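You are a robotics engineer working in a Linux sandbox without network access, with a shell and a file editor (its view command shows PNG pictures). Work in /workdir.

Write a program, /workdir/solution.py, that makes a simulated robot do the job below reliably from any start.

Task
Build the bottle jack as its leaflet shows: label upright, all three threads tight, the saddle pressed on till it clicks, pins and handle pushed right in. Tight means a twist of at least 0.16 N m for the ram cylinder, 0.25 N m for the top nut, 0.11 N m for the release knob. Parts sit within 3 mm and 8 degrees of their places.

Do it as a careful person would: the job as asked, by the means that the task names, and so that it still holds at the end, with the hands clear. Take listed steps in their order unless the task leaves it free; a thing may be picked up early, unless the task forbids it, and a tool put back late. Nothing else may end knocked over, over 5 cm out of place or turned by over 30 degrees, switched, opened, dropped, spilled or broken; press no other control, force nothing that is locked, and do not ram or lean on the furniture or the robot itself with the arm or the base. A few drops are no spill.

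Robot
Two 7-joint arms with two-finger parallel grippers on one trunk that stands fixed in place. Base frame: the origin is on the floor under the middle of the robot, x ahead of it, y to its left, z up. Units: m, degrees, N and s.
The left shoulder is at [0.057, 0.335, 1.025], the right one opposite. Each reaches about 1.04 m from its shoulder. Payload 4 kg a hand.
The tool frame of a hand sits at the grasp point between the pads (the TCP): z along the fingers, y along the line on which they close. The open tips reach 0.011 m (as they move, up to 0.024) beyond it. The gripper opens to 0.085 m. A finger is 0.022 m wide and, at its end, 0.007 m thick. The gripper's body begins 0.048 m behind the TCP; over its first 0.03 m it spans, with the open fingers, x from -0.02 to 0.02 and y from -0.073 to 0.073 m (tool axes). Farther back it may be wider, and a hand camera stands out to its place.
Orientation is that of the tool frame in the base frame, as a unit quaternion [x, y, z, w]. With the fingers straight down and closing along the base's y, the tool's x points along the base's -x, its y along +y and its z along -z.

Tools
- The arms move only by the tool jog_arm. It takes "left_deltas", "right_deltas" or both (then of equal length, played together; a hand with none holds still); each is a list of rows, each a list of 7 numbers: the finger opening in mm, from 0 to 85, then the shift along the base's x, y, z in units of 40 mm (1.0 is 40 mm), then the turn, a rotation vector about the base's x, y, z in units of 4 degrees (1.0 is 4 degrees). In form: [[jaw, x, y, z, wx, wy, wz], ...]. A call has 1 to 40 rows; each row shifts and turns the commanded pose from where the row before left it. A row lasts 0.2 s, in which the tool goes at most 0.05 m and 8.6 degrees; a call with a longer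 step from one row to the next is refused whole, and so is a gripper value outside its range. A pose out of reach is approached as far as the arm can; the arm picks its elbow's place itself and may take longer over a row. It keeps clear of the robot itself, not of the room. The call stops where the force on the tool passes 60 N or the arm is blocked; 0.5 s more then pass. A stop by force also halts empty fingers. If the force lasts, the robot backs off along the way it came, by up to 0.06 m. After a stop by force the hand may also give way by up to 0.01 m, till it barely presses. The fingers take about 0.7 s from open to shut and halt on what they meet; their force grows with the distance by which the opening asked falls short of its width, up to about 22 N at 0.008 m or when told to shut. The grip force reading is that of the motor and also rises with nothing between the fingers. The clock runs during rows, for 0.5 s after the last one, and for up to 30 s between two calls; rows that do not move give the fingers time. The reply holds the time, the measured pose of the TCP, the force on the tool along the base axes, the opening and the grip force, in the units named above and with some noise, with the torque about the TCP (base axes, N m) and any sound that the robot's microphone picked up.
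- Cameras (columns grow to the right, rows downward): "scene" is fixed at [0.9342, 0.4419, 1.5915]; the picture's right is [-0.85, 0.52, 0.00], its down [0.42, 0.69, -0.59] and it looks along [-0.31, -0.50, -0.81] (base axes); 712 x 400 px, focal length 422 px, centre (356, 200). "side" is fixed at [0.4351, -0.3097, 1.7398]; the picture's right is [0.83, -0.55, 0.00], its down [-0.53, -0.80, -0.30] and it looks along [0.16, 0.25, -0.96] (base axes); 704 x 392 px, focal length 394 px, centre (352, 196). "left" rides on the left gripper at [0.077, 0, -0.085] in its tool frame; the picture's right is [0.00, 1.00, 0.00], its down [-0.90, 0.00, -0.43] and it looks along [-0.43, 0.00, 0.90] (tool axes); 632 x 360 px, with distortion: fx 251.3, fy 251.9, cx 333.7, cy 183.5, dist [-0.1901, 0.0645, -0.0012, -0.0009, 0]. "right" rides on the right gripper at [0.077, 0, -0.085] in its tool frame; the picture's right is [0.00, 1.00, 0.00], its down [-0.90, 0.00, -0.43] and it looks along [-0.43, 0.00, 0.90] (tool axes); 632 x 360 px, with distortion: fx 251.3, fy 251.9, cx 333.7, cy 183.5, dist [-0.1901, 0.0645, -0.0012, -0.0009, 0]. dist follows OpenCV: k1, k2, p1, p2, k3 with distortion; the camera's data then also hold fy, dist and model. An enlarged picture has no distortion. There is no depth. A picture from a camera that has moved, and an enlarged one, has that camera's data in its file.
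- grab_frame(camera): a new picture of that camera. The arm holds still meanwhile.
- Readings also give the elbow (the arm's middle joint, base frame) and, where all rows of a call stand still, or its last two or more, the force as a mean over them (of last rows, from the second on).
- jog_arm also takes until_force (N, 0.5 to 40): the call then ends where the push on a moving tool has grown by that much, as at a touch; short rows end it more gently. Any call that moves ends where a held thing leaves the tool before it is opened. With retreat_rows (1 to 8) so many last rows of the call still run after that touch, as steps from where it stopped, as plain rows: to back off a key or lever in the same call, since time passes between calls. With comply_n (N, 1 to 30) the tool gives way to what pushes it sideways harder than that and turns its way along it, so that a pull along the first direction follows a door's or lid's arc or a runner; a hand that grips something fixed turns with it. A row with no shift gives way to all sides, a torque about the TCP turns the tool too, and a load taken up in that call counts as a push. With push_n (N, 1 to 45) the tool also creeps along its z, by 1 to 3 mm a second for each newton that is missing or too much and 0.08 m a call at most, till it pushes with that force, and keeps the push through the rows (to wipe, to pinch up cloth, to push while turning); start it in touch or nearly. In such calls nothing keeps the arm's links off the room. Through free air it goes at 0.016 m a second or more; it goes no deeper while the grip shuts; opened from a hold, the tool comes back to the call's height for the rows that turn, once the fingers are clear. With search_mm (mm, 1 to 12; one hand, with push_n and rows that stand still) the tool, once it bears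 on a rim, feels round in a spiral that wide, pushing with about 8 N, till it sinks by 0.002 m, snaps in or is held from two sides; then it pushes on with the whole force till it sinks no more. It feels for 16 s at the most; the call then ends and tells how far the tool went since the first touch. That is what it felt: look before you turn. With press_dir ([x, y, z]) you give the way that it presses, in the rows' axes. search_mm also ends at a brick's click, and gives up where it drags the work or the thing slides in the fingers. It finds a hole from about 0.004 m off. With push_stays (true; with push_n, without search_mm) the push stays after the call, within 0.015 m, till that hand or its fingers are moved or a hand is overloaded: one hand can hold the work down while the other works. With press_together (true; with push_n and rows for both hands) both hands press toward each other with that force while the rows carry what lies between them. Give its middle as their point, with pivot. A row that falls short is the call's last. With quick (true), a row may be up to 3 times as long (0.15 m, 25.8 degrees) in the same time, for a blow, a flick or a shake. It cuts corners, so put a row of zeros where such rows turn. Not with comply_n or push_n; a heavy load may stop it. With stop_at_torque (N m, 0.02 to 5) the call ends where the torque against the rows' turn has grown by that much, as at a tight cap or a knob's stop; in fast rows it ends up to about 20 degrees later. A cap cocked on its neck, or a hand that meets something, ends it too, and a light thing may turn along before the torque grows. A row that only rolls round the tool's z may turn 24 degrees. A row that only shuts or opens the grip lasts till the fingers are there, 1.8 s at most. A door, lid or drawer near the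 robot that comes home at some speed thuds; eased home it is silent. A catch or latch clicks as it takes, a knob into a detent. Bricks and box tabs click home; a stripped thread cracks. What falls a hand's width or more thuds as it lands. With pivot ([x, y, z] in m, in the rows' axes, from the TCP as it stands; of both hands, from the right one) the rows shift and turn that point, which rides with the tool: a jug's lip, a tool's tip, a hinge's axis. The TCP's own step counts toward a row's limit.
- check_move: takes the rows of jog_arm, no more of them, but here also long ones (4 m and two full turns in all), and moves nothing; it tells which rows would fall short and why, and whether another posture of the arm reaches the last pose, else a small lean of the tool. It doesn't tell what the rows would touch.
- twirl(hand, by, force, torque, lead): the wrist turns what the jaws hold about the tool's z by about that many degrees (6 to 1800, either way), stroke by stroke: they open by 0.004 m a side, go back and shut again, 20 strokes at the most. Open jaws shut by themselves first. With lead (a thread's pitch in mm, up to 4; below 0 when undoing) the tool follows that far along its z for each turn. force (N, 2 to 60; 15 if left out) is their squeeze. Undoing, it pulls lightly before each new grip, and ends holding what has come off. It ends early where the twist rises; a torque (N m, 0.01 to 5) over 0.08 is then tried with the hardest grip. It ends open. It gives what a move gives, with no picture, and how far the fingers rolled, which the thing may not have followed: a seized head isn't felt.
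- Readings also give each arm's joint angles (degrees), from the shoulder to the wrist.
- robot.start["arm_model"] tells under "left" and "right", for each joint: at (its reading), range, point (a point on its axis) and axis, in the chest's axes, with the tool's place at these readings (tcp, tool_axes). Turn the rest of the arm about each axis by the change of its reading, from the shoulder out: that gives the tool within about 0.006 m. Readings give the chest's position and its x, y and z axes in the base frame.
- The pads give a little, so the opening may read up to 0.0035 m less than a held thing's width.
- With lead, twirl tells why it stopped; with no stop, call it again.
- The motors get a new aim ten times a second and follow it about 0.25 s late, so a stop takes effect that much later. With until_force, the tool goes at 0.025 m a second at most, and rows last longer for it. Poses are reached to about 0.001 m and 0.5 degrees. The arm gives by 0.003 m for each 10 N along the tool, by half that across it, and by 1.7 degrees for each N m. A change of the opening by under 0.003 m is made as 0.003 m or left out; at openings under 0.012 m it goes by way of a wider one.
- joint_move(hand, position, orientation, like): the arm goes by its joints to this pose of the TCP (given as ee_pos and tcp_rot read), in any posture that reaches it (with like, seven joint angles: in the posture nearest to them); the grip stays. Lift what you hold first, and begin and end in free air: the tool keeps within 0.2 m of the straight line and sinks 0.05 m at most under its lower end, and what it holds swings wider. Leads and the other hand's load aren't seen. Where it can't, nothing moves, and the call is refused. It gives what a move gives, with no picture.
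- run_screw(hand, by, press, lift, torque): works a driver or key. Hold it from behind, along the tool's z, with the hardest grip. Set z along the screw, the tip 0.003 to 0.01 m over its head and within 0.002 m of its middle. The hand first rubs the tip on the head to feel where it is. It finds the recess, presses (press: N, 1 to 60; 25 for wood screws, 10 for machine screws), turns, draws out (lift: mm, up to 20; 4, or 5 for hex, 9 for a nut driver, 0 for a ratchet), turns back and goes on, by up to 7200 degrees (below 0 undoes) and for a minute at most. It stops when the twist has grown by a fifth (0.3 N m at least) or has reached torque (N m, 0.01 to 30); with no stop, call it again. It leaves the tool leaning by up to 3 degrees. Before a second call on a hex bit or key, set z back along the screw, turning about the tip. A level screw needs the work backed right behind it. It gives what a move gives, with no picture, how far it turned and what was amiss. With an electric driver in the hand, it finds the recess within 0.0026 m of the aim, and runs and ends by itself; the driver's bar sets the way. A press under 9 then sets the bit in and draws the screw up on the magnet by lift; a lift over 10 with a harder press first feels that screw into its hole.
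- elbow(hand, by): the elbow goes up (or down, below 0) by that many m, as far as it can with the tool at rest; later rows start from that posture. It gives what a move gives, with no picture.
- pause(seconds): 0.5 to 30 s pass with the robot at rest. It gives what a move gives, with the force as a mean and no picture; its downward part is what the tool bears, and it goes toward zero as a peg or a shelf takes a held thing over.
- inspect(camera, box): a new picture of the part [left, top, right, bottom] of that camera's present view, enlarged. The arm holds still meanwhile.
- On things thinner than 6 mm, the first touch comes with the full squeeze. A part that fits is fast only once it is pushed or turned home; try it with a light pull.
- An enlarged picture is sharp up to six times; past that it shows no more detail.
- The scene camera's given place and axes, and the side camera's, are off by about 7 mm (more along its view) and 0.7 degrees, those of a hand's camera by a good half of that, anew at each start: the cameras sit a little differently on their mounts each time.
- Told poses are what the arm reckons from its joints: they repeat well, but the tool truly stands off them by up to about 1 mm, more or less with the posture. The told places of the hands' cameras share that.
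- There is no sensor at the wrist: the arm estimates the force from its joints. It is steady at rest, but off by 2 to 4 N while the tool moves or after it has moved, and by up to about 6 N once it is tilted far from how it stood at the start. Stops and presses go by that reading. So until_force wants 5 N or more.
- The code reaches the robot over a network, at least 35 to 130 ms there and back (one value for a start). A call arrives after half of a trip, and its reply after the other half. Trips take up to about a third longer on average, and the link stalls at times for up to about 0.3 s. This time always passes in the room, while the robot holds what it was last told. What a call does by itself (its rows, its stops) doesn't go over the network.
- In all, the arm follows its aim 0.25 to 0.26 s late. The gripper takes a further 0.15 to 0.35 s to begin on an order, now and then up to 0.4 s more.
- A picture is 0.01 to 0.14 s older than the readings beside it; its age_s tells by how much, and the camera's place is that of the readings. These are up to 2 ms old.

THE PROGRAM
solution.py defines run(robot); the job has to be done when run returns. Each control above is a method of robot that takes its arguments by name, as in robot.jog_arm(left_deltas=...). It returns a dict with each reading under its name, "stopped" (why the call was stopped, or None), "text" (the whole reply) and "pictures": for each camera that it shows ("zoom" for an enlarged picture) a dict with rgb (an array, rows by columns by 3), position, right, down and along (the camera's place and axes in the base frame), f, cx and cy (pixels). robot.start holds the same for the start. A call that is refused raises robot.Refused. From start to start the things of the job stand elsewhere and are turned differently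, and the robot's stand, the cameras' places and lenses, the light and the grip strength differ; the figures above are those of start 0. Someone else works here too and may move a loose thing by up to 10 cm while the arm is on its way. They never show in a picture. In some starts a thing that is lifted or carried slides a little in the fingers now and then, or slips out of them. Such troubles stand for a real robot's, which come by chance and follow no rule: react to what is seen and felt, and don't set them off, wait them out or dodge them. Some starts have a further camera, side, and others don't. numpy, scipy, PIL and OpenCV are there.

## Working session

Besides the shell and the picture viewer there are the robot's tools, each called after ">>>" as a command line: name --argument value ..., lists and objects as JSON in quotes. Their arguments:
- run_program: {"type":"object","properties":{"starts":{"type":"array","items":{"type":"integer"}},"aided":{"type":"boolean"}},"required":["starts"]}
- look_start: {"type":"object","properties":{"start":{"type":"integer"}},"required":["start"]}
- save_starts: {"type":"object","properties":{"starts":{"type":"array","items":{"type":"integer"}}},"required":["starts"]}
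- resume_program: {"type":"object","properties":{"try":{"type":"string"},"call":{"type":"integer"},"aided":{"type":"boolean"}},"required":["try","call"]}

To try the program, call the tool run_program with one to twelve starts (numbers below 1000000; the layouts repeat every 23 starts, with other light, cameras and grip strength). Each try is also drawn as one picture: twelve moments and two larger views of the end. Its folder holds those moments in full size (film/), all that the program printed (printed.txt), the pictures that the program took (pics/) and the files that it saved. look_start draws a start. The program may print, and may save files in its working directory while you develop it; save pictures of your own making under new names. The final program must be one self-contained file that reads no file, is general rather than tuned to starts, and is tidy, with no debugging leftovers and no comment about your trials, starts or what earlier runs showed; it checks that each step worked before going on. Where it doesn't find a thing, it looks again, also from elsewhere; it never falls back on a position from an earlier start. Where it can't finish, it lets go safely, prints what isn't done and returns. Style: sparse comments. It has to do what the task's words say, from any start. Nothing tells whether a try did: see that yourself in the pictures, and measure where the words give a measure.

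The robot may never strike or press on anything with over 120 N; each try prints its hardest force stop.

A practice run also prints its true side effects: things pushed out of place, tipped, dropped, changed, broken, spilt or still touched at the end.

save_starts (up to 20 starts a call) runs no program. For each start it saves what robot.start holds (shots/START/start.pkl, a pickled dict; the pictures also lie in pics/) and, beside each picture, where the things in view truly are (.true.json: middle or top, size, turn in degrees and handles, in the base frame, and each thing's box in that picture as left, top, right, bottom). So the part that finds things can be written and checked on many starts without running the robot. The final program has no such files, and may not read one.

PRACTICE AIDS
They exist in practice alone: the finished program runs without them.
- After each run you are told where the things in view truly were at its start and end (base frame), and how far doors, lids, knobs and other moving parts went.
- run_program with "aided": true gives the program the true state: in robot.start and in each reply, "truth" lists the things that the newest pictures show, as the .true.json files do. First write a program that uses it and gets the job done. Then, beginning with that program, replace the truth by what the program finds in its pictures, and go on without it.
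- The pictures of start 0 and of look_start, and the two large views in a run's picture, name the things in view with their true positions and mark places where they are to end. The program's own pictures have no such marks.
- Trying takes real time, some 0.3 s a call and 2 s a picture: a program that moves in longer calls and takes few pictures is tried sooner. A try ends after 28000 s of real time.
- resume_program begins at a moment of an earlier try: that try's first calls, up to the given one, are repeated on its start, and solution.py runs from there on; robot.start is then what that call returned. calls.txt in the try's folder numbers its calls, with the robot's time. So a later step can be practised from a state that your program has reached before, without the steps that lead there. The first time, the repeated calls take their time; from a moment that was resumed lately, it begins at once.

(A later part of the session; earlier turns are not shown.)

>>> run_program --starts '[2,3,5,6,7,9,10,12,21,22]' --aided true

```text
start 2: the program ran to its end; ended at 520 s after 308 calls; force stops 0; side effects: none; picture: runs/062_start2/film.png
truly, at the start (base frame, m): tank o-ring middle [0.417, 0.22, 0.769], turned -90.0 degrees; oil tank middle [0.597, 0.308, 0.808], turned -90.0 degrees; jack ram middle [0.516, 0.317, 0.82], turned -90.0 degrees; wiper ring middle [0.429, 0.315, 0.769], turned -90.0 degrees; pump plunger middle [0.538, -0.188, 0.786], turned -80.0 degrees; pump lever middle [0.377, -0.037, 0.753], turned 77.0 degrees; clevis pin middle [0.419, -0.213, 0.775], turned -80.0 degrees; clevis pin middle [0.429, -0.27, 0.775], turned -80.0 degrees; jack handle middle [0.523, -0.323, 0.778], turned 10.0 degrees; ram cylinder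 middle [0.465, 0.106, 0.756], turned 10.0 degrees; top nut middle [0.457, -0.068, 0.753], turned 98.0 degrees; jack saddle middle [0.699, -0.195, 0.75], turned -156.0 degrees; release knob middle [0.714, -0.123, 0.753], turned -145.0 degrees; jack parts board middle [0.509, 0.265, 0.755], turned -90.0 degrees; jack parts board middle [0.512, -0.26, 0.759], turned -80.0 degrees; o-ring carton middle [0.459, 0.476, 0.75], turned -4.0 degrees
truly, at the end (base frame, m): tank o-ring middle [0.417, 0.22, 0.769], turned -90.0 degrees; oil tank middle [0.597, 0.308, 0.808], turned -90.0 degrees; jack ram middle [0.516, 0.317, 0.82], turned -90.0 degrees; wiper ring middle [0.429, 0.315, 0.769], turned -90.0 degrees; pump plunger middle [0.538, -0.188, 0.786], turned -80.0 degrees; pump lever middle [0.377, -0.037, 0.753], turned 77.0 degrees; clevis pin middle [0.419, -0.213, 0.775], turned -80.0 degrees; clevis pin middle [0.429, -0.27, 0.775], turned -80.0 degrees; jack handle middle [0.523, -0.323, 0.778], turned 10.0 degrees; ram cylinder middle [0.465, 0.106, 0.756], turned 10.0 degrees; top nut middle [0.457, -0.068, 0.753], turned 98.0 degrees; jack saddle middle [0.699, -0.195, 0.75], turned -156.0 degrees; release knob middle [0.556, 0.0, 0.771], turned 84.0 degrees; o-ring carton middle [0.459, 0.476, 0.75], turned -4.0 degrees; jack parts board middle [0.512, -0.26, 0.759], turned -80.0 degrees; seal kit box left front ear middle [0.437, 0.637, 0.741], turned to -0.0 degrees (shut 90.0, open 0.0)
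truly, parts that move: seal kit box left front ear turns from 90 (shut) to 0 (open) degrees: -0 at the start, -0 to -0 on the way, -0 at the end
294 Stopped because the O-ring is nowhere to be seen. Not done: O-ring, ram cylinder, oil tank, ram, top nut, wiper ring, saddle, plunger, lever, post pin, plunger pin, handle
done 1 calls 308 clock 520 real 666

start 3: the program ran to its end; ended at 569 s after 424 calls; force stops 0; side effects: none; picture: runs/062_start3/film.png
truly, at the start (base frame, m): tank o-ring middle [0.512, 0.177, 0.769], turned -86.0 degrees; oil tank middle [0.625, 0.386, 0.79], turned -123.0 degrees; jack ram middle [0.605, 0.281, 0.82], turned -86.0 degrees; wiper ring middle [0.518, 0.273, 0.769], turned -86.0 degrees; pump plunger middle [0.615, -0.169, 0.786], turned -104.0 degrees; pump lever middle [0.705, 0.038, 0.753], turned -56.0 degrees; clevis pin middle [0.496, -0.143, 0.775], turned -104.0 degrees; clevis pin middle [0.482, -0.2, 0.775], turned -104.0 degrees; jack handle middle [0.547, -0.286, 0.778], turned -14.0 degrees; ram cylinder middle [0.437, 0.054, 0.756], turned -136.0 degrees; top nut middle [0.604, 0.188, 0.771], turned -86.0 degrees; jack saddle middle [0.71, -0.056, 0.75], turned 171.0 degrees; release knob middle [0.426, -0.056, 0.753], turned 135.0 degrees; jack parts board middle [0.563, -0.224, 0.759], turned -104.0 degrees; jack parts board middle [0.601, 0.228, 0.755], turned -86.0 degrees; paste tin middle [0.559, 0.476, 0.749], turned -90.0 degrees
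truly, at the end (base frame, m): tank o-ring middle [0.512, 0.177, 0.769], turned -86.0 degrees; oil tank middle [0.625, 0.386, 0.79], turned -123.0 degrees; jack ram middle [0.605, 0.281, 0.82], turned -86.0 degrees; wiper ring middle [0.518, 0.273, 0.769], turned -86.0 degrees; pump plunger middle [0.615, -0.169, 0.786], turned -104.0 degrees; pump lever middle [0.705, 0.038, 0.753], turned -56.0 degrees; clevis pin middle [0.496, -0.143, 0.775], turned -104.0 degrees; clevis pin middle [0.482, -0.2, 0.775], turned -104.0 degrees; jack handle middle [0.547, -0.286, 0.778], turned -14.0 degrees; ram cylinder middle [0.437, 0.054, 0.756], turned -136.0 degrees; top nut middle [0.604, 0.188, 0.771], turned -86.0 degrees; jack saddle middle [0.71, -0.056, 0.75], turned 171.0 degrees; release knob middle [0.555, 0.0, 0.771], turned 135.0 degrees; o-ring carton middle [0.459, 0.476, 0.75], turned -4.0 degrees; seal kit box left front ear middle [0.437, 0.637, 0.741], turned to -0.0 degrees (shut 90.0, open 0.0)
truly, parts that move: seal kit box left front ear turns from 90 (shut) to 0 (open) degrees: -0 at the start, -0 to -0 on the way, -0 at the end
294 O-ring: there is no way to take the O-ring to its place
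410 Stopped because the O-ring is nowhere to be seen. Not done: O-ring, ram cylinder, oil tank, ram, top nut, wiper ring, saddle, plunger, lever, post pin, plunger pin, handle
done 1 calls 424 clock 569 real 726

start 5: the program ran to its end; ended at 591 s after 395 calls; force stops 1, the hardest at 60 N; side effects: none; picture: runs/062_start5/film.png
truly, at the start (base frame, m): tank o-ring middle [0.546, 0.048, 0.769], turned -80.0 degrees; oil tank middle [0.708, 0.285, 0.79], turned 152.0 degrees; jack ram middle [0.628, 0.161, 0.82], turned -80.0 degrees; wiper ring middle [0.542, 0.144, 0.769], turned -80.0 degrees; pump plunger middle [0.677, -0.296, 0.786], turned -83.0 degrees; pump lever middle [0.619, -0.338, 0.771], turned -83.0 degrees; clevis pin middle [0.557, -0.316, 0.775], turned -83.0 degrees; clevis pin middle [0.564, -0.373, 0.775], turned -83.0 degrees; jack handle middle [0.655, -0.431, 0.778], turned 7.0 degrees; ram cylinder middle [0.565, 0.265, 0.756], turned 164.0 degrees; top nut middle [0.636, 0.069, 0.771], turned -80.0 degrees; jack saddle middle [0.79, -0.141, 0.75], turned 49.0 degrees; release knob middle [0.539, -0.143, 0.753], turned -26.0 degrees; jack parts board middle [0.629, 0.108, 0.755], turned -80.0 degrees; jack parts board middle [0.647, -0.367, 0.759], turned -83.0 degrees; jack base middle [0.689, -0.09, 0.788], turned -90.0 degrees
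truly, at the end (base frame, m): tank o-ring middle [0.546, 0.048, 0.769], turned -80.0 degrees; oil tank middle [0.708, 0.285, 0.79], turned 152.0 degrees; jack ram middle [0.628, 0.161, 0.82], turned -80.0 degrees; wiper ring middle [0.542, 0.144, 0.769], turned -80.0 degrees; pump plunger middle [0.677, -0.296, 0.786], turned -83.0 degrees; pump lever middle [0.619, -0.338, 0.771], turned -83.0 degrees; clevis pin middle [0.557, -0.316, 0.775], turned -83.0 degrees; clevis pin middle [0.564, -0.373, 0.775], turned -83.0 degrees; jack handle middle [0.655, -0.431, 0.778], turned 7.0 degrees; ram cylinder middle [0.565, 0.265, 0.756], turned 164.0 degrees; top nut middle [0.636, 0.069, 0.771], turned -80.0 degrees; jack saddle middle [0.79, -0.141, 0.75], turned 49.0 degrees; release knob middle [0.649, -0.101, 0.771], turned 113.0 degrees
truly, parts that move: seal kit box left front ear turns from 90 (shut) to 0 (open) degrees: -0 at the start, -0 to -0 on the way, -0 at the end
251 O-ring: the O-ring is not on the jack
381 Stopped because the O-ring is nowhere to be seen. Not done: O-ring, ram cylinder, oil tank, ram, top nut, wiper ring, saddle, plunger, lever, post pin, plunger pin, handle
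done 1 calls 395 clock 591 real 664

start 6: the program ran to its end; ended at 537 s after 318 calls; force stops 0; side effects: none; picture: runs/062_start6/film.png
truly, at the start (base frame, m): tank o-ring middle [0.541, 0.2, 0.769], turned -100.0 degrees; oil tank middle [0.854, 0.278, 0.79], turned -95.0 degrees; jack ram middle [0.657, 0.277, 0.82], turned -100.0 degrees; wiper ring middle [0.57, 0.291, 0.769], turned -100.0 degrees; pump plunger middle [0.702, -0.12, 0.786], turned -91.0 degrees; pump lever middle [0.639, -0.154, 0.771], turned -91.0 degrees; clevis pin middle [0.58, -0.123, 0.775], turned -91.0 degrees; clevis pin middle [0.579, -0.181, 0.775], turned -91.0 degrees; jack handle middle [0.662, -0.25, 0.778], turned -1.0 degrees; ram cylinder middle [0.577, 0.006, 0.756], turned 58.0 degrees; top nut middle [0.478, -0.049, 0.753], turned -98.0 degrees; jack saddle middle [0.808, -0.019, 0.75], turned -83.0 degrees; release knob middle [0.761, -0.183, 0.76], turned -91.0 degrees; jack parts board middle [0.64, 0.227, 0.755], turned -100.0 degrees; jack base middle [0.689, 0.01, 0.788], turned -90.0 degrees; jack parts board middle [0.663, -0.186, 0.759], turned -91.0 degrees
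truly, at the end (base frame, m): tank o-ring middle [0.541, 0.2, 0.769], turned -100.0 degrees; oil tank middle [0.854, 0.278, 0.79], turned -95.0 degrees; jack ram middle [0.657, 0.277, 0.82], turned -100.0 degrees; wiper ring middle [0.57, 0.291, 0.769], turned -100.0 degrees; pump plunger middle [0.702, -0.12, 0.786], turned -91.0 degrees; pump lever middle [0.639, -0.154, 0.771], turned -91.0 degrees; clevis pin middle [0.58, -0.123, 0.775], turned -91.0 degrees; clevis pin middle [0.579, -0.181, 0.775], turned -91.0 degrees; jack handle middle [0.662, -0.25, 0.778], turned -1.0 degrees; ram cylinder middle [0.577, 0.006, 0.756], turned 58.0 degrees; top nut middle [0.478, -0.049, 0.753], turned -98.0 degrees; jack saddle middle [0.808, -0.019, 0.75], turned -83.0 degrees; release knob middle [0.651, 0.02, 0.771], turned -172.0 degrees
truly, parts that move: seal kit box left front ear turns from 90 (shut) to 0 (open) degrees: -0 at the start, -0 to -0 on the way, -0 at the end
304 Stopped because the O-ring is nowhere to be seen. Not done: O-ring, ram cylinder, oil tank, ram, top nut, wiper ring, saddle, plunger, lever, post pin, plunger pin, handle
done 1 calls 318 clock 537 real 625

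start 7: the program ran to its end; ended at 638 s after 439 calls; force stops 0; side effects: bj release is still touched; picture: runs/062_start7/film.png
truly, at the start (base frame, m): tank o-ring middle [0.592, 0.184, 0.769], turned -118.0 degrees; oil tank middle [0.791, 0.175, 0.808], turned -118.0 degrees; jack ram middle [0.726, 0.222, 0.82], turned -118.0 degrees; wiper ring middle [0.647, 0.262, 0.769], turned -118.0 degrees; pump plunger middle [0.717, -0.27, 0.786], turned -81.0 degrees; pump lever middle [0.662, -0.314, 0.771], turned -81.0 degrees; clevis pin middle [0.598, -0.293, 0.775], turned -81.0 degrees; clevis pin middle [0.607, -0.351, 0.775], turned -81.0 degrees; jack handle middle [0.701, -0.405, 0.778], turned 9.0 degrees; ram cylinder middle [0.581, -0.12, 0.756], turned -129.0 degrees; top nut middle [0.581, -0.042, 0.753], turned -103.0 degrees; jack saddle middle [0.777, -0.261, 0.758], turned -81.0 degrees; release knob middle [0.787, -0.322, 0.76], turned -81.0 degrees; jack base middle [0.689, -0.09, 0.788], turned -90.0 degrees; jack parts board middle [0.69, -0.341, 0.759], turned -81.0 degrees; jack parts board middle [0.694, 0.18, 0.755], turned -118.0 degrees
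truly, at the end (base frame, m): tank o-ring middle [0.592, 0.184, 0.769], turned -118.0 degrees; oil tank middle [0.791, 0.175, 0.808], turned -118.0 degrees; jack ram middle [0.726, 0.222, 0.82], turned -118.0 degrees; wiper ring middle [0.647, 0.262, 0.769], turned -118.0 degrees; pump plunger middle [0.717, -0.27, 0.786], turned -81.0 degrees; pump lever middle [0.662, -0.314, 0.771], turned -81.0 degrees; clevis pin middle [0.598, -0.293, 0.775], turned -81.0 degrees; clevis pin middle [0.607, -0.351, 0.775], turned -81.0 degrees; jack handle middle [0.701, -0.405, 0.778], turned 9.0 degrees; ram cylinder middle [0.581, -0.12, 0.756], turned -129.0 degrees; top nut middle [0.581, -0.042, 0.753], turned -103.0 degrees; jack saddle middle [0.777, -0.261, 0.758], turned -81.0 degrees; release knob middle [0.656, -0.136, 0.793], turned 97.0 degrees; jack base middle [0.69, -0.115, 0.788], turned -89.0 degrees; jack parts board middle [0.69, -0.341, 0.759], turned -81.0 degrees; jack parts board middle [0.694, 0.18, 0.755], turned -118.0 degrees
truly, parts that move: seal kit box left front ear turns from 90 (shut) to 0 (open) degrees: -0 at the start, -0 to -0 on the way, -0 at the end
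85 release knob: the base is not where it was seen
144 release knob: the base is not where it was seen
215 release knob: the base is not where it was seen
279 release knob: the base is not where it was seen
366 release knob: the base is not where it was seen
439 release knob: the base is not where it was seen
done 0 calls 439 clock 637 real 747

start 9: the program ran to its end; ended at 685 s after 405 calls; force stops 1, the hardest at 164 N; side effects: none; picture: runs/062_start9/film.png
truly, at the start (base frame, m): tank o-ring middle [0.568, 0.179, 0.769], turned -83.0 degrees; oil tank middle [0.8, -0.076, 0.79], turned -170.0 degrees; jack ram middle [0.655, 0.288, 0.82], turned -83.0 degrees; wiper ring middle [0.568, 0.275, 0.769], turned -83.0 degrees; pump plunger middle [0.692, -0.244, 0.786], turned -83.0 degrees; pump lever middle [0.51, -0.097, 0.753], turned -106.0 degrees; clevis pin middle [0.572, -0.263, 0.775], turned -83.0 degrees; clevis pin middle [0.578, -0.32, 0.775], turned -83.0 degrees; jack handle middle [0.67, -0.379, 0.778], turned 7.0 degrees; ram cylinder middle [0.532, 0.083, 0.756], turned 18.0 degrees; top nut middle [0.659, 0.196, 0.771], turned -83.0 degrees; jack saddle middle [0.78, -0.148, 0.75], turned 180.0 degrees; release knob middle [0.581, -0.045, 0.753], turned -81.0 degrees; jack parts board middle [0.654, 0.236, 0.755], turned -83.0 degrees; o-ring carton middle [0.559, 0.426, 0.75], turned -4.0 degrees; jack base middle [0.689, -0.04, 0.788], turned -90.0 degrees
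truly, at the end (base frame, m): tank o-ring middle [0.683, -0.014, 0.763], turned 148.0 degrees; oil tank middle [0.8, -0.076, 0.79], turned -170.0 degrees; jack ram middle [0.655, 0.288, 0.82], turned -83.0 degrees; wiper ring middle [0.568, 0.275, 0.769], turned -83.0 degrees; pump plunger middle [0.692, -0.244, 0.786], turned -83.0 degrees; pump lever middle [0.51, -0.097, 0.753], turned -106.0 degrees; clevis pin middle [0.572, -0.263, 0.775], turned -83.0 degrees; clevis pin middle [0.578, -0.32, 0.775], turned -83.0 degrees; jack handle middle [0.67, -0.379, 0.778], turned 7.0 degrees; ram cylinder middle [0.532, 0.083, 0.756], turned 18.0 degrees; top nut middle [0.659, 0.196, 0.771], turned -83.0 degrees; jack saddle middle [0.78, -0.148, 0.75], turned 180.0 degrees; release knob middle [0.64, -0.057, 0.771], turned 142.0 degrees
truly, parts that move: seal kit box left front ear turns from 90 (shut) to 0 (open) degrees: -0 at the start, -0 to -0 on the way, -0 at the end
277 O-ring: the O-ring is not on the jack
391 Stopped because the O-ring is nowhere to be seen. Not done: O-ring, ram cylinder, oil tank, ram, top nut, wiper ring, saddle, plunger, lever, post pin, plunger pin, handle
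done 1 calls 405 clock 685 real 801

start 10: the program ran to its end; ended at 1677 s after 840 calls; force stops 1, the hardest at 60 N; side effects: none; picture: runs/062_start10/film.png
truly, at the start (base frame, m): tank o-ring middle [0.627, 0.148, 0.769], turned -90.0 degrees; oil tank middle [0.807, 0.235, 0.808], turned -90.0 degrees; jack ram middle [0.727, 0.245, 0.82], turned -90.0 degrees; wiper ring middle [0.64, 0.243, 0.769], turned -90.0 degrees; pump plunger middle [0.701, -0.24, 0.786], turned -93.0 degrees; pump lever middle [0.54, -0.082, 0.753], turned -113.0 degrees; clevis pin middle [0.58, -0.238, 0.775], turned -93.0 degrees; clevis pin middle [0.577, -0.296, 0.775], turned -93.0 degrees; jack handle middle [0.657, -0.369, 0.778], turned -3.0 degrees; ram cylinder middle [0.694, 0.336, 0.755], turned 48.0 degrees; top nut middle [0.478, 0.051, 0.753], turned -165.0 degrees; jack saddle middle [0.837, -0.126, 0.75], turned -139.0 degrees; release knob middle [0.849, -0.217, 0.753], turned -115.0 degrees; jack base middle [0.689, -0.04, 0.788], turned -90.0 degrees; jack parts board middle [0.66, -0.304, 0.759], turned -93.0 degrees; jack parts board middle [0.719, 0.193, 0.755], turned -90.0 degrees
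truly, at the end (base frame, m): tank o-ring middle [0.672, -0.013, 0.761], turned 151.0 degrees; oil tank middle [0.671, -0.013, 0.813], turned -91.0 degrees; jack ram middle [0.671, -0.013, 0.83], turned -119.0 degrees; wiper ring middle [0.671, -0.013, 0.887], turned -158.0 degrees; pump plunger middle [0.674, -0.097, 0.796], turned -88.0 degrees; pump lever middle [0.675, -0.102, 0.826], turned -88.0 degrees; clevis pin middle [0.673, -0.067, 0.826], turned -88.0 degrees; clevis pin middle [0.675, -0.098, 0.824], turned -88.0 degrees; jack handle middle [0.679, -0.207, 0.819], turned -88.0 degrees; ram cylinder middle [0.671, -0.013, 0.815], turned 77.0 degrees; top nut middle [0.671, -0.013, 0.876], turned -105.0 degrees; jack saddle middle [0.671, -0.013, 0.905], turned -166.0 degrees; release knob middle [0.63, -0.059, 0.771], turned -128.0 degrees
truly, parts that move: seal kit box left front ear turns from 90 (shut) to 0 (open) degrees: -0 at the start, -0 to -0 on the way, -0 at the end; seal kit box inner wall turns from 90 (shut) to 0 (open) degrees: -0 at the start, -0 to -0 on the way, -0 at the end
392 oil tank: the oil tank is not where it was seen
done 13 calls 835 clock 1677 real 2086

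start 12: the program ran to its end; ended at 1471 s after 798 calls; force stops 1, the hardest at 60 N; side effects: none; picture: runs/062_start12/film.png
truly, at the start (base frame, m): tank o-ring middle [0.592, 0.126, 0.769], turned -93.0 degrees; oil tank middle [0.739, 0.338, 0.79], turned 142.0 degrees; jack ram middle [0.697, 0.218, 0.82], turned -93.0 degrees; wiper ring middle [0.609, 0.22, 0.769], turned -93.0 degrees; pump plunger middle [0.729, -0.221, 0.786], turned -84.0 degrees; pump lever middle [0.559, -0.043, 0.753], turned 136.0 degrees; clevis pin middle [0.609, -0.237, 0.775], turned -84.0 degrees; clevis pin middle [0.615, -0.295, 0.775], turned -84.0 degrees; jack handle middle [0.705, -0.354, 0.778], turned 6.0 degrees; ram cylinder middle [0.776, 0.114, 0.805], turned -93.0 degrees; top nut middle [0.81, -0.008, 0.753], turned 68.0 degrees; jack saddle middle [0.852, -0.148, 0.75], turned -2.0 degrees; release knob middle [0.581, -0.117, 0.753], turned 13.0 degrees; jack parts board middle [0.698, -0.29, 0.759], turned -84.0 degrees; jack base middle [0.689, -0.04, 0.788], turned -90.0 degrees; o-ring carton middle [0.559, 0.426, 0.75], turned -4.0 degrees
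truly, at the end (base frame, m): tank o-ring middle [0.676, -0.027, 0.761], turned 180.0 degrees; oil tank middle [0.675, -0.027, 0.813], turned -88.0 degrees; jack ram middle [0.676, -0.027, 0.83], turned -45.0 degrees; wiper ring middle [0.676, -0.027, 0.901], turned 170.0 degrees; pump plunger middle [0.729, -0.221, 0.786], turned -84.0 degrees; pump lever middle [0.559, -0.043, 0.753], turned 136.0 degrees; clevis pin middle [0.609, -0.237, 0.775], turned -84.0 degrees; clevis pin middle [0.615, -0.295, 0.775], turned -84.0 degrees; jack handle middle [0.705, -0.354, 0.778], turned 6.0 degrees; ram cylinder middle [0.675, -0.027, 0.815], turned -146.0 degrees; top nut middle [0.675, -0.027, 0.876], turned -54.0 degrees; jack saddle middle [0.852, -0.148, 0.75], turned -2.0 degrees; release knob middle [0.634, -0.072, 0.771], turned -108.0 degrees
truly, parts that move: seal kit box left front ear turns from 90 (shut) to 0 (open) degrees: -0 at the start, -0 to -0 on the way, -0 at the end; seal kit box inner wall turns from 90 (shut) to 0 (open) degrees: -0 at the start, -0 to -0 on the way, -0 at the end
97 release knob: the release knob is not where it was seen
682 wiper ring: the wiper ring is not on the jack
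780 Stopped because the wiper ring is nowhere to be seen. Not done: wiper ring, saddle, plunger, lever, post pin, plunger pin, handle
done 6 calls 794 clock 1471 real 1759

start 21: the program ran to its end; ended at 452 s after 279 calls; force stops 0; side effects: none; picture: runs/062_start21/film.png
truly, at the start (base frame, m): tank o-ring middle [0.508, 0.092, 0.769], turned -102.0 degrees; oil tank middle [0.531, 0.286, 0.79], turned 112.0 degrees; jack ram middle [0.625, 0.167, 0.82], turned -102.0 degrees; wiper ring middle [0.539, 0.183, 0.769], turned -102.0 degrees; pump plunger middle [0.569, -0.248, 0.786], turned -100.0 degrees; pump lever middle [0.502, -0.271, 0.771], turned -100.0 degrees; clevis pin middle [0.448, -0.231, 0.775], turned -100.0 degrees; clevis pin middle [0.439, -0.289, 0.775], turned -100.0 degrees; jack handle middle [0.509, -0.37, 0.778], turned -10.0 degrees; ram cylinder middle [0.712, -0.09, 0.756], turned 73.0 degrees; top nut middle [0.409, 0.008, 0.753], turned -37.0 degrees; jack saddle middle [0.711, -0.216, 0.75], turned -52.0 degrees; release knob middle [0.733, -0.152, 0.753], turned -114.0 degrees; jack parts board middle [0.607, 0.118, 0.755], turned -102.0 degrees; jack parts board middle [0.52, -0.307, 0.759], turned -100.0 degrees; paste tin middle [0.559, 0.376, 0.749], turned -90.0 degrees
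truly, at the end (base frame, m): tank o-ring middle [0.508, 0.092, 0.769], turned -102.0 degrees; oil tank middle [0.531, 0.286, 0.79], turned 112.0 degrees; jack ram middle [0.625, 0.167, 0.82], turned -102.0 degrees; wiper ring middle [0.539, 0.183, 0.769], turned -102.0 degrees; pump plunger middle [0.569, -0.248, 0.786], turned -100.0 degrees; pump lever middle [0.502, -0.271, 0.771], turned -100.0 degrees; clevis pin middle [0.448, -0.231, 0.775], turned -100.0 degrees; clevis pin middle [0.439, -0.289, 0.775], turned -100.0 degrees; jack handle middle [0.509, -0.37, 0.778], turned -10.0 degrees; ram cylinder middle [0.712, -0.09, 0.756], turned 73.0 degrees; top nut middle [0.409, 0.008, 0.753], turned -37.0 degrees; jack saddle middle [0.711, -0.216, 0.75], turned -52.0 degrees; release knob middle [0.555, -0.1, 0.771], turned -65.0 degrees; seal kit box left front ear middle [0.437, 0.537, 0.741], turned to -0.0 degrees (shut 90.0, open 0.0); o-ring carton middle [0.459, 0.376, 0.75], turned -4.0 degrees; jack parts board middle [0.52, -0.307, 0.759], turned -100.0 degrees
truly, parts that move: seal kit box left front ear turns from 90 (shut) to 0 (open) degrees: -0 at the start, -0 to -0 on the way, -0 at the end
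265 Stopped because the O-ring is nowhere to be seen. Not done: O-ring, ram cylinder, oil tank, ram, top nut, wiper ring, saddle, plunger, lever, post pin, plunger pin, handle
done 1 calls 279 clock 452 real 557

start 22: the program ran to its end; ended at 476 s after 296 calls; force stops 0; side effects: none; picture: runs/062_start22/film.png
truly, at the start (base frame, m): tank o-ring middle [0.569, 0.127, 0.769], turned -74.0 degrees; oil tank middle [0.824, 0.01, 0.79], turned -78.0 degrees; jack ram middle [0.639, 0.247, 0.82], turned -74.0 degrees; wiper ring middle [0.555, 0.221, 0.769], turned -74.0 degrees; pump plunger middle [0.664, -0.225, 0.786], turned -95.0 degrees; pump lever middle [0.599, -0.253, 0.771], turned -95.0 degrees; clevis pin middle [0.542, -0.218, 0.775], turned -95.0 degrees; clevis pin middle [0.538, -0.276, 0.775], turned -95.0 degrees; jack handle middle [0.615, -0.351, 0.778], turned -5.0 degrees; ram cylinder middle [0.747, 0.174, 0.805], turned -74.0 degrees; top nut middle [0.49, -0.1, 0.753], turned -95.0 degrees; jack saddle middle [0.822, -0.075, 0.75], turned 13.0 degrees; release knob middle [0.8, -0.246, 0.753], turned -74.0 degrees; jack parts board middle [0.646, 0.195, 0.755], turned -74.0 degrees; jack parts board middle [0.62, -0.287, 0.759], turned -95.0 degrees; o-ring carton middle [0.559, 0.426, 0.75], turned -4.0 degrees
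truly, at the end (base frame, m): tank o-ring middle [0.569, 0.127, 0.769], turned -74.0 degrees; oil tank middle [0.824, 0.01, 0.79], turned -78.0 degrees; jack ram middle [0.639, 0.247, 0.82], turned -74.0 degrees; wiper ring middle [0.555, 0.221, 0.769], turned -74.0 degrees; pump plunger middle [0.664, -0.225, 0.786], turned -95.0 degrees; pump lever middle [0.599, -0.253, 0.771], turned -95.0 degrees; clevis pin middle [0.542, -0.218, 0.775], turned -95.0 degrees; clevis pin middle [0.538, -0.276, 0.775], turned -95.0 degrees; jack handle middle [0.615, -0.351, 0.778], turned -5.0 degrees; ram cylinder middle [0.747, 0.174, 0.805], turned -74.0 degrees; top nut middle [0.49, -0.1, 0.753], turned -95.0 degrees; jack saddle middle [0.822, -0.075, 0.75], turned 13.0 degrees; release knob middle [0.632, -0.062, 0.771], turned -68.0 degrees
truly, parts that move: seal kit box left front ear turns from 90 (shut) to 0 (open) degrees: -0 at the start, -0 to -0 on the way, -0 at the end
282 Stopped because the O-ring is nowhere to be seen. Not done: O-ring, ram cylinder, oil tank, ram, top nut, wiper ring, saddle, plunger, lever, post pin, plunger pin, handle
done 1 calls 296 clock 476 real 566
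```

```bash
cd /workdir; for s in 5 9 10 12; do echo == $s; grep -B5 -A3 "60 N\|passed\|force on the tool rose\|blocked\|overload" runs/062_start$s/log.txt | grep -v "identify\| base " | sed 's/  */ /g' | cut -c1-220 | head -12; done; grep -h " lean" runs/062*/log.txt | sed 's/  */ /g'
```

```text
== 5
 227 392 survey 15s missing []
 227 392 finish
 245 449 jog_arm stopped in row 22 (left hand): touch; the commanded pose now lies on the row's line, as fa [] [[-2.3, 0.0, 0.1]]
 247 452 jog_arm stopped in row 4 (left hand): the force on the tool passed its limit at 60 N (the readings [] [[-1.7, -0.3, 2.9]]
 247 452 lean 28 [ 2.1 -1.2 -2.2] [ 1.7 -1.9 -0.1] [-1.7 -0.3 2.9]
 249 456 press O-ring (28,) 2.8
== 9
 259 479 place s0.59/0.59x1 [-0.1 0.2 -0. ] [0. 0. 0.]
 260 484 let go at [ 0.3 0.2 15.4] F [-0.3 0.2 0.4]
 262 488 finish
 271 510 jog_arm stopped in row 23 (left hand): touch; the commanded pose now lies on the row's line, as fa [] [[-0.3, -0.5, 2.1]]
 273 514 jog_arm stopped in row 1 (left hand): the force on the tool passed its limit at 164 N (the reading [] [[-2.7, 2.0, 2.2]]
 273 514 lean 28 [ 7.4 0. -2.4] [11.9 1.6 -1.6] [-2.7 2. 2.2]
 274 515 jog_arm stopped in row 3 (left hand): the held thing left the tool; the commanded pose is now the [] [[-0.8, 0.9, 0.0]]
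 275 517 press O-ring (28,) 2.8
== 10
 265 500 place s0.55/0.55x1 [-0. 0.1 -0. ] [0. 0. 0.]
 266 506 let go at [-0. -0.4 15.7] F [-2.2 -0.8 0.6]
 268 509 finish
 277 529 jog_arm stopped in row 18 (left hand): touch; the commanded pose now lies on the row's line, as fa [] [[0.9, 1.4, 2.6]]
 278 531 jog_arm stopped in row 7 (left hand): the force on the tool passed its limit at 60 N (the readings [] [[-1.1, -1.1, 2.0]]
 279 534 lean 28 [ 0.5 -1.9 -2.7] [ 1.2 -0.7 -1. ] [0.3 0.3 1.3]
 281 537 press O-ring (28,) 4.9
== 12
 368 612 place s0.61/0.61x1 [-0. 0.1 -0. ] [0. 0. 0.]
 369 617 let go at [ 0. -0.1 15.8] F [ 0.5 0.4 -0.7]
 371 620 finish
 378 634 jog_arm stopped in row 21 (left hand): touch; the commanded pose now lies on the row's line, as fa [] [[-0.3, -1.4, 2.2]]
 379 638 jog_arm stopped in row 10 (left hand): the force on the tool passed its limit at 60 N (the reading [] [[-1.6, 1.2, 4.8]]
 380 640 lean 28 [ 1. -0.4 -0.9] [ 1.5 -0.5 0.7] [0.2 0.7 1.9]
 382 644 press O-ring (28,) 4.0
 279 534 lean 28 [ 0.5 -1.9 -2.7] [ 1.2 -0.7 -1. ] [0.3 0.3 1.3]
 587 1288 lean 12 [ 0.3 0.1 -0.1] [-0.2 0.3 1.6] [-0.1 0. 0.4]
 634 1379 lean 25 [ 0.4 -0.3 -1.3] [ 0.2 0.1 -0.2] [-1.1 -0.5 1.5]
 380 640 lean 28 [ 1. -0.4 -0.9] [ 1.5 -0.5 0.7] [0.2 0.7 1.9]
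 650 1312 lean 12 [ 1.9 0.9 -2.4] [-0.7 -0.4 -0.9] [ 0.4 -0.7 0.2]
 667 1347 lean 12 [ 0.3 0.8 -0.7] [-0.2 0. 2. ] [-0.1 0.8 0.5]
 678 1363 lean 12 [ 0.7 0.3 -3.8] [ 0.2 0. -3.5] [-0.6 -1.5 1.9]
 247 452 lean 28 [ 2.1 -1.2 -2.2] [ 1.7 -1.9 -0.1] [-1.7 -0.3 2.9]
 273 514 lean 28 [ 7.4 0. -2.4] [11.9 1.6 -1.6] [-2.7 2. 2.2]
```

```bash
cd /workdir && wc -l src/*.py && cat src/30_arm.py
```

```text
   329 src/00_head.py
    70 src/10_hand.py
    38 src/15_shapes.py
   222 src/20_vision.py
   278 src/30_arm.py
   177 src/40_parts.py
   240 src/45_bench.py
   177 src/50_plan.py
   445 src/60_job.py
   155 src/90_dev.py
  2131 total


# ---------------------------------------------------------------- the arms

PARKS = {"left": (0.32, 0.48, 1.14), "right": (0.32, -0.35, 1.14)}


class Trouble(Exception):
    """A step went wrong in a way that calls for a fresh look and another try."""


class Refusal(Trouble):
    """The robot declined a call and did not move."""


class Stuck(Exception):
    """The job cannot go on."""


def upright(point, heading):
    """The pose with the fingers straight down and the camera looking along heading."""
    return frame(point, np.cross(Z, heading), -Z)


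def zyz(R, sign):
    return np.c_[np.arctan2(sign * R[:, 1, 2], sign * R[:, 0, 2]), sign * np.arccos(np.clip(R[:, 2, 2], -1, 1)),
                 np.arctan2(sign * R[:, 2, 1], -sign * R[:, 2, 0])]


class Linkage:
    """The kinematics of one arm, for many postures at once."""
    SWIVELS = np.radians([0, -15, 15, -35, 35, -60, 60])
    NEAREST, FARTHEST = 0.27, 0.729

    def __init__(self, model, chest):
        self.zero, self.range = np.array(model["at"]), np.array(model["range"])
        self.points, self.axes = apply(chest, model["point"]), unit(model["axis"]) @ chest[:3, :3].T
        self.tool = chest @ frame(model["tcp"], *model["tool_axes"][1:])
        (tool,), (points,), (axes,) = self.forward(np.zeros(7))
        self.signs, self.upright = np.sign(axes @ (Y + Z)), tool[:3, :3]
        self.shoulder = np.r_[points[0, :2], points[1, 2]]
        self.upper, self.lower, self.hand = np.diff([*points[1::2, 2], tool[2, 3]])

    def forward(self, q):
        """The tool's poses, and the points and directions of the joints' axes."""
        angles = np.radians(np.atleast_2d(q) - self.zero)
        T, points, axes = np.tile(EYE, (len(angles), 1, 1)), [], []
        for point, axis, a in zip(self.points, self.axes, angles.T):
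            points.append(T[:, :3, :3] @ point + T[:, :3, 3])
            axes.append(T[:, :3, :3] @ axis)
            step = np.tile(EYE, (len(angles), 1, 1))
            step[:, :3, :3] = Rotation.from_rotvec(np.outer(a, axis)).as_matrix()
            step[:, :3, 3] = point - step[:, :3, :3] @ point
            T = T @ step
        return T @ self.tool, np.stack(points, 1), np.stack(axes, 1)

    def wrist(self, T):
        return T[..., :3, 3] - self.hand * T[..., :3, 2] - self.shoulder

    def reach(self, T):
        return np.linalg.norm(self.wrist(T), axis=-1)

    def ideal(self, T, swivel, flip):
        """The closed solution for an arm whose axes meet in the shoulder and in the wrist."""
        n = unit(self.wrist(T))
        d = np.clip(self.reach(T), 0.15, self.upper + self.lower - 1e-4)
        up = unit(Z - n * n[:, 2:])
        out = np.cos(swivel)[:, None] * up + np.sin(swivel)[:, None] * np.cross(n, up)
        lift = np.arccos((self.upper ** 2 + d ** 2 - self.lower ** 2) / (2 * self.upper * d))[:, None]
        bend = np.arccos((d ** 2 - self.upper ** 2 - self.lower ** 2) / (2 * self.upper * self.lower))
        x, z = np.sin(lift) * n - np.cos(lift) * out, np.cos(lift) * n + np.sin(lift) * out
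        upper = np.stack([x, np.cross(z, x), z], 2)
        lower = upper @ Rotation.from_rotvec(np.outer(bend, Y)).as_matrix()
        hand = lower.transpose(0, 2, 1) @ T[:, :3, :3] @ self.upright.T
        lean = np.where((z[:, :2] * n[:, :2]).sum(1) < 0, -1, 1)
        return np.degrees(np.c_[zyz(upper, lean), bend, zyz(hand, flip)]) * self.signs

    def postures(self, poses):
        """The ways to take the tool through these poses with one kind of posture, and the strain of each."""
        swivel, flip = (a.ravel() for a in np.meshgrid(self.SWIVELS, (1, -1)))
        wanted = np.tile(poses, (len(swivel), 1, 1))
        aim = wanted.copy()
        for _ in range(3):
            q = self.ideal(aim, np.repeat(swivel, len(poses)), np.repeat(flip, len(poses)))
            miss = wanted[:, :3, 3] - self.forward(q)[0][:, :3, 3]
            aim[:, :3, 3] += miss
        q = q.reshape(len(swivel), len(poses), 7)
        room = np.minimum(q - self.range[:, 0], self.range[:, 1] - q).min((1, 2))
        smooth = np.abs(np.diff(q, axis=1)).max((1, 2), initial=0) < 45
        ok = (np.abs(miss).reshape(len(q), -1).max(1) < 3 * MM) & (room > 8) & smooth & (np.abs(q[..., 4]).max(1) < 115)
        straight = np.maximum(20 - np.abs(q[:, :, 3::2]), 0).max((1, 2))
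        strain = np.abs(q[..., 2]).max(1) / 60 + np.maximum(25 - room, 0) / 12 + straight / 10
        return q[ok], strain[ok]

    def easiest(self, T):
        postures, strain = self.postures([T])
        return postures[np.argsort(strain)[:2], 0]

    def bones(self, points):
        ends = points[:, [1, 3, 5, 6]]
        return np.concatenate([np.linspace(ends[:, k], ends[:, k + 1], 7, axis=1) for k in range(3)], 1)

    def raised(self, q, by):
        for _ in range(4):
            (tool,), (points,), (axes,) = self.forward(q)
            J = np.r_[np.cross(axes, pos(tool) - points).T, 0.15 * axes.T]
            q = q + np.degrees(J.T @ np.linalg.solve(J @ J.T + 0.004 * np.eye(6), np.r_[by / 4, 0, 0, 0]))
        return np.clip(q, self.range[:, 0] + 5, self.range[:, 1] - 5)


class Arm:
    """One arm with its gripper and camera. The opening is in mm; aim is the pose last commanded."""

    def __init__(self, robot, name):
        start = robot.start
        self.robot, self.name, self.side = robot, name, 1 if name == "left" else -1
        self.linkage = Linkage(start["arm_model"][name], frame(start["chest position"], *start["chest axes"][1:]))
        self.lens, self.mount = start["pictures"][name], MOUNT
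        self.load, self.held, self.hold, self.white = None, EYE, None, None
        self.engaged = self.clicked = False
        self.read(start)
        self.aim, self.jaw = self.T, min(self.opening, 85)
        self.park = upright(PARKS[name], X - 0.6 * self.side * Y)
        self.home, self.partner = self.linkage.easiest(self.park)[0], None

    def read(self, reply):
        self.T = shift(reply[f"{self.name}_ee_pos"])
        self.T[:3, :3] = Rotation.from_quat(reply[f"{self.name}_tcp_rot"]).as_matrix()
        self.q = np.array(reply[f"{self.name}_joint angles"])
        self.opening, self.squeeze = reply[f"{self.name}_opening"] / MM, reply[f"{self.name}_grip_force"]
        self.force = np.array(reply[f"{self.name}_contact_force"])
        self.stop, self.text = reply["stopped"] or "", reply["text"]
        self.clicked |= bool(re.search("heard:.*(snap|click)", self.text))

    def order(self, control, aim, **arguments):
        try:
            self.read(getattr(self.robot, control)(**arguments))
        except self.robot.Refused as refusal:
            raise Refusal(f"{control} was refused: {refusal}") from None
        self.aim = self.T if self.stop or aim is None else aim
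        if self.load and "left the tool" in self.stop:
            self.opening = self.robot.pause(seconds=1)[f"{self.name}_opening"] / MM
        if self.load and self.opening < 2:
            self.lose()

    def lose(self):
        part, self.load = self.load, None
        raise Trouble(f"the {part.name} is no longer in the fingers")

    def jog(self, rows, aim, **options):
        rows = [[float(self.jaw), *map(float, row)] for row in rows]
        self.order("jog_arm", aim, **{f"{self.name}_deltas": rows}, **options)

    def grip(self, opening):
        self.jaw = min(opening, 85)
        self.jog([np.zeros(6)], self.aim)

    def glide(self, legs, touch=10):
        """Goes straight through the poses, each at its own mm a row, and tells whether nothing stopped it."""
        rows, last = [], self.aim
        for T, step in legs:
            way, swing = pos(T) - pos(last), np.degrees(rotvec(T[:3, :3] @ last[:3, :3].T))
            count = int(np.ceil(max(norm(way) / (step * MM), norm(swing) / 5, 0.1)))
            rows += [(np.r_[way / 0.04, swing / 4] / count, blend(last, T, (k + 1) / count)) for k in range(count)]
            last = T
        for k in range(0, len(rows), 40):
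            steps, poses = zip(*rows[k:k + 40])
            self.jog(steps, poses[-1], **({"until_force": touch} if touch else {}))
            if self.stop:
                return False
        return True

    def move(self, T, step=10, touch=None):
        return self.glide([(T, step)], touch)

    def lean(self, force, way):
        """Presses that way with that force for a moment, then eases off; gives the pose under the load."""
        poses = []
        for newtons in (force, 1):
            self.jog([np.zeros(6)] * 10, None, push_n=newtons, press_dir=way.tolist())
            poses.append(self.T)
        return poses[0]

    def shove(self, way):
        """Pushes the held part firmly that way, and eases off where it gets to."""
        start = self.T
        self.move(shift(way * 22 * MM) @ start, 1.2, 28)
        self.move(shift(way * (way @ (pos(self.T) - pos(start)))) @ start, 3)

    def swing(self, q, T=None):
        """Goes to the posture q by the joints, in pieces short enough to keep to that line."""
        for like in np.linspace(self.q, q, int(np.abs(q - self.q).max() / 45) + 2)[1:-1]:
            self.assume(like)
        self.assume(q, T)

    def assume(self, q, T=None, halvings=3):
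        T = self.linkage.forward(q)[0][0] if T is None else T
        try:
            self.order("joint_move", T, hand=self.name, position=pos(T).tolist(),
                       orientation=Rotation.from_matrix(T[:3, :3]).as_quat().tolist(), like=q.tolist())
        except Refusal:
            if halvings:
                self.assume((self.q + q) / 2, None, halvings - 1)
                self.assume(q, T, halvings - 1)
            else:
                self.move(T, 10, 15)
        if self.stop:
            raise Trouble(f"the {self.name} arm {self.stop}")

    def rolled(self):
        found = re.search(r"rolled\D*?(\d+)", self.text)
        return max(int(found[1]), 30) if found else 100

    def fingers(self):
        pads, body = gripper(int(round(self.opening)))
        return [s.moved(self.T) for s in pads + body[:-3]]

    def bulk(self, q):
        (tool,), (points,), _ = self.linkage.forward(q)
        ends = [points[1], points[3], points[5], apply(tool, Z * 0.02)]
        return [tube(0, radius, -20, norm(b - a) / MM + 20, frame(a, unit(b - a)[[1, 2, 0]] * (1, -1, 2), b - a))
                for a, b, radius in zip(ends, ends[1:], (60, 55, 110))]

    def box(self, points, border):
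        """The part of the camera's picture that holds these points of the tool frame, as far as it sees them."""
        c = apply(inv(self.mount), points)
        xy = np.clip(c[:, :2] / np.maximum(c[:, 2:], 0.01), -2, 2)
        r2, (k1, k2) = (xy ** 2).sum(1, keepdims=True), self.lens["dist"][:2]
        size = np.array(self.lens["rgb"].shape[1::-1])
        uv = np.clip(xy * (1 + k1 * r2 + k2 * r2 ** 2) * self.lens["f"] + (self.lens["cx"], self.lens["cy"]), 0, size)
        half = size / 2 * np.clip(((np.ptp(uv, axis=0) + 2 * border) / size).max(), 1 / 6, 1)
        middle = np.clip((uv.min(0) + uv.max(0)) / 2, half, size - half)
        return [int(round(v)) for v in (*(middle - half), *(middle + half))]

    def enlarge(self, box):
        picture = self.robot.inspect(camera=self.name, box=box)["pictures"]["zoom"]
        self.T = frame(pos(self.T), *(camera_pose(picture) @ inv(MOUNT))[:3, 1:3].T)
        return View(picture, self.T @ self.mount, self.fingers(), self.white)

    def shoot(self, points, border=8):
        return self.enlarge(self.box(apply(inv(self.T), points), border))

    def shoot_load(self, way):
        """A picture of the held part without its background, which shifts as the hand goes that way and back."""
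        box, here = self.box(apply(self.held, self.load.shape.hull), 22), self.aim
        self.move(shift(way) @ here, 8)
        other = self.enlarge(box)
        self.move(here, 8)
        view = self.enlarge(box)
        view.keep_shared(other)
        return view

    def overlook(self, low, high):
        """A picture of the table between low and high, joined from enlarged ones."""
        xs, ys = (np.linspace(a, b, 4) for a, b in zip(low, high))
        patches = [np.array(list(product(xs[i:i + 2], ys[j:j + 2], [TABLE]))) for i, j in product(range(3), repeat=2)]
        view = mosaic([self.shoot(patch) for patch in patches], low, high, TABLE)
        self.white = view.white = view.neutral()
        return view

    def calibrate(self):
        """Finds how the camera truly sits on the hand from the pads in its pictures."""
        to_camera, shots = inv(MOUNT), []
        for opening in (85, 45, 12):
            self.grip(opening)
            edges = pad_faces(self.opening)
            view = self.shoot(apply(self.T, edges.at), 22)
            view.T = EYE
            edges = Edges(apply(to_camera, edges.at), edges.along @ MOUNT[:3, :3], edges.weight)
            shots.append((view, edges, [apply(to_camera, p) for p in pad_patches(self.opening)]))
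        ticks = np.arange(-12, 12.1, 0.8) * MM
        shifts = np.stack(np.meshgrid(ticks, ticks, ticks[::2] * 1.4), -1).reshape(-1, 3)
        contrast = sum(sign * np.log(view.colours(shifts[:, None] + patch).mean(2) + 30).mean(1)
                       for view, _, patches in shots for sign, patch in zip((1, -1), patches))
        found = solve(lambda T, spread: [match(view, T, edges, spread) for view, edges, _ in shots],
                      shift(shifts[contrast.argmax()]), slack(EYE, 4, 0.35), (0.8, 0.5, 0.3, 0.2, 0.15), 0.01)
        self.mount = MOUNT @ inv(found.T)
        return found.score > 0.4
```

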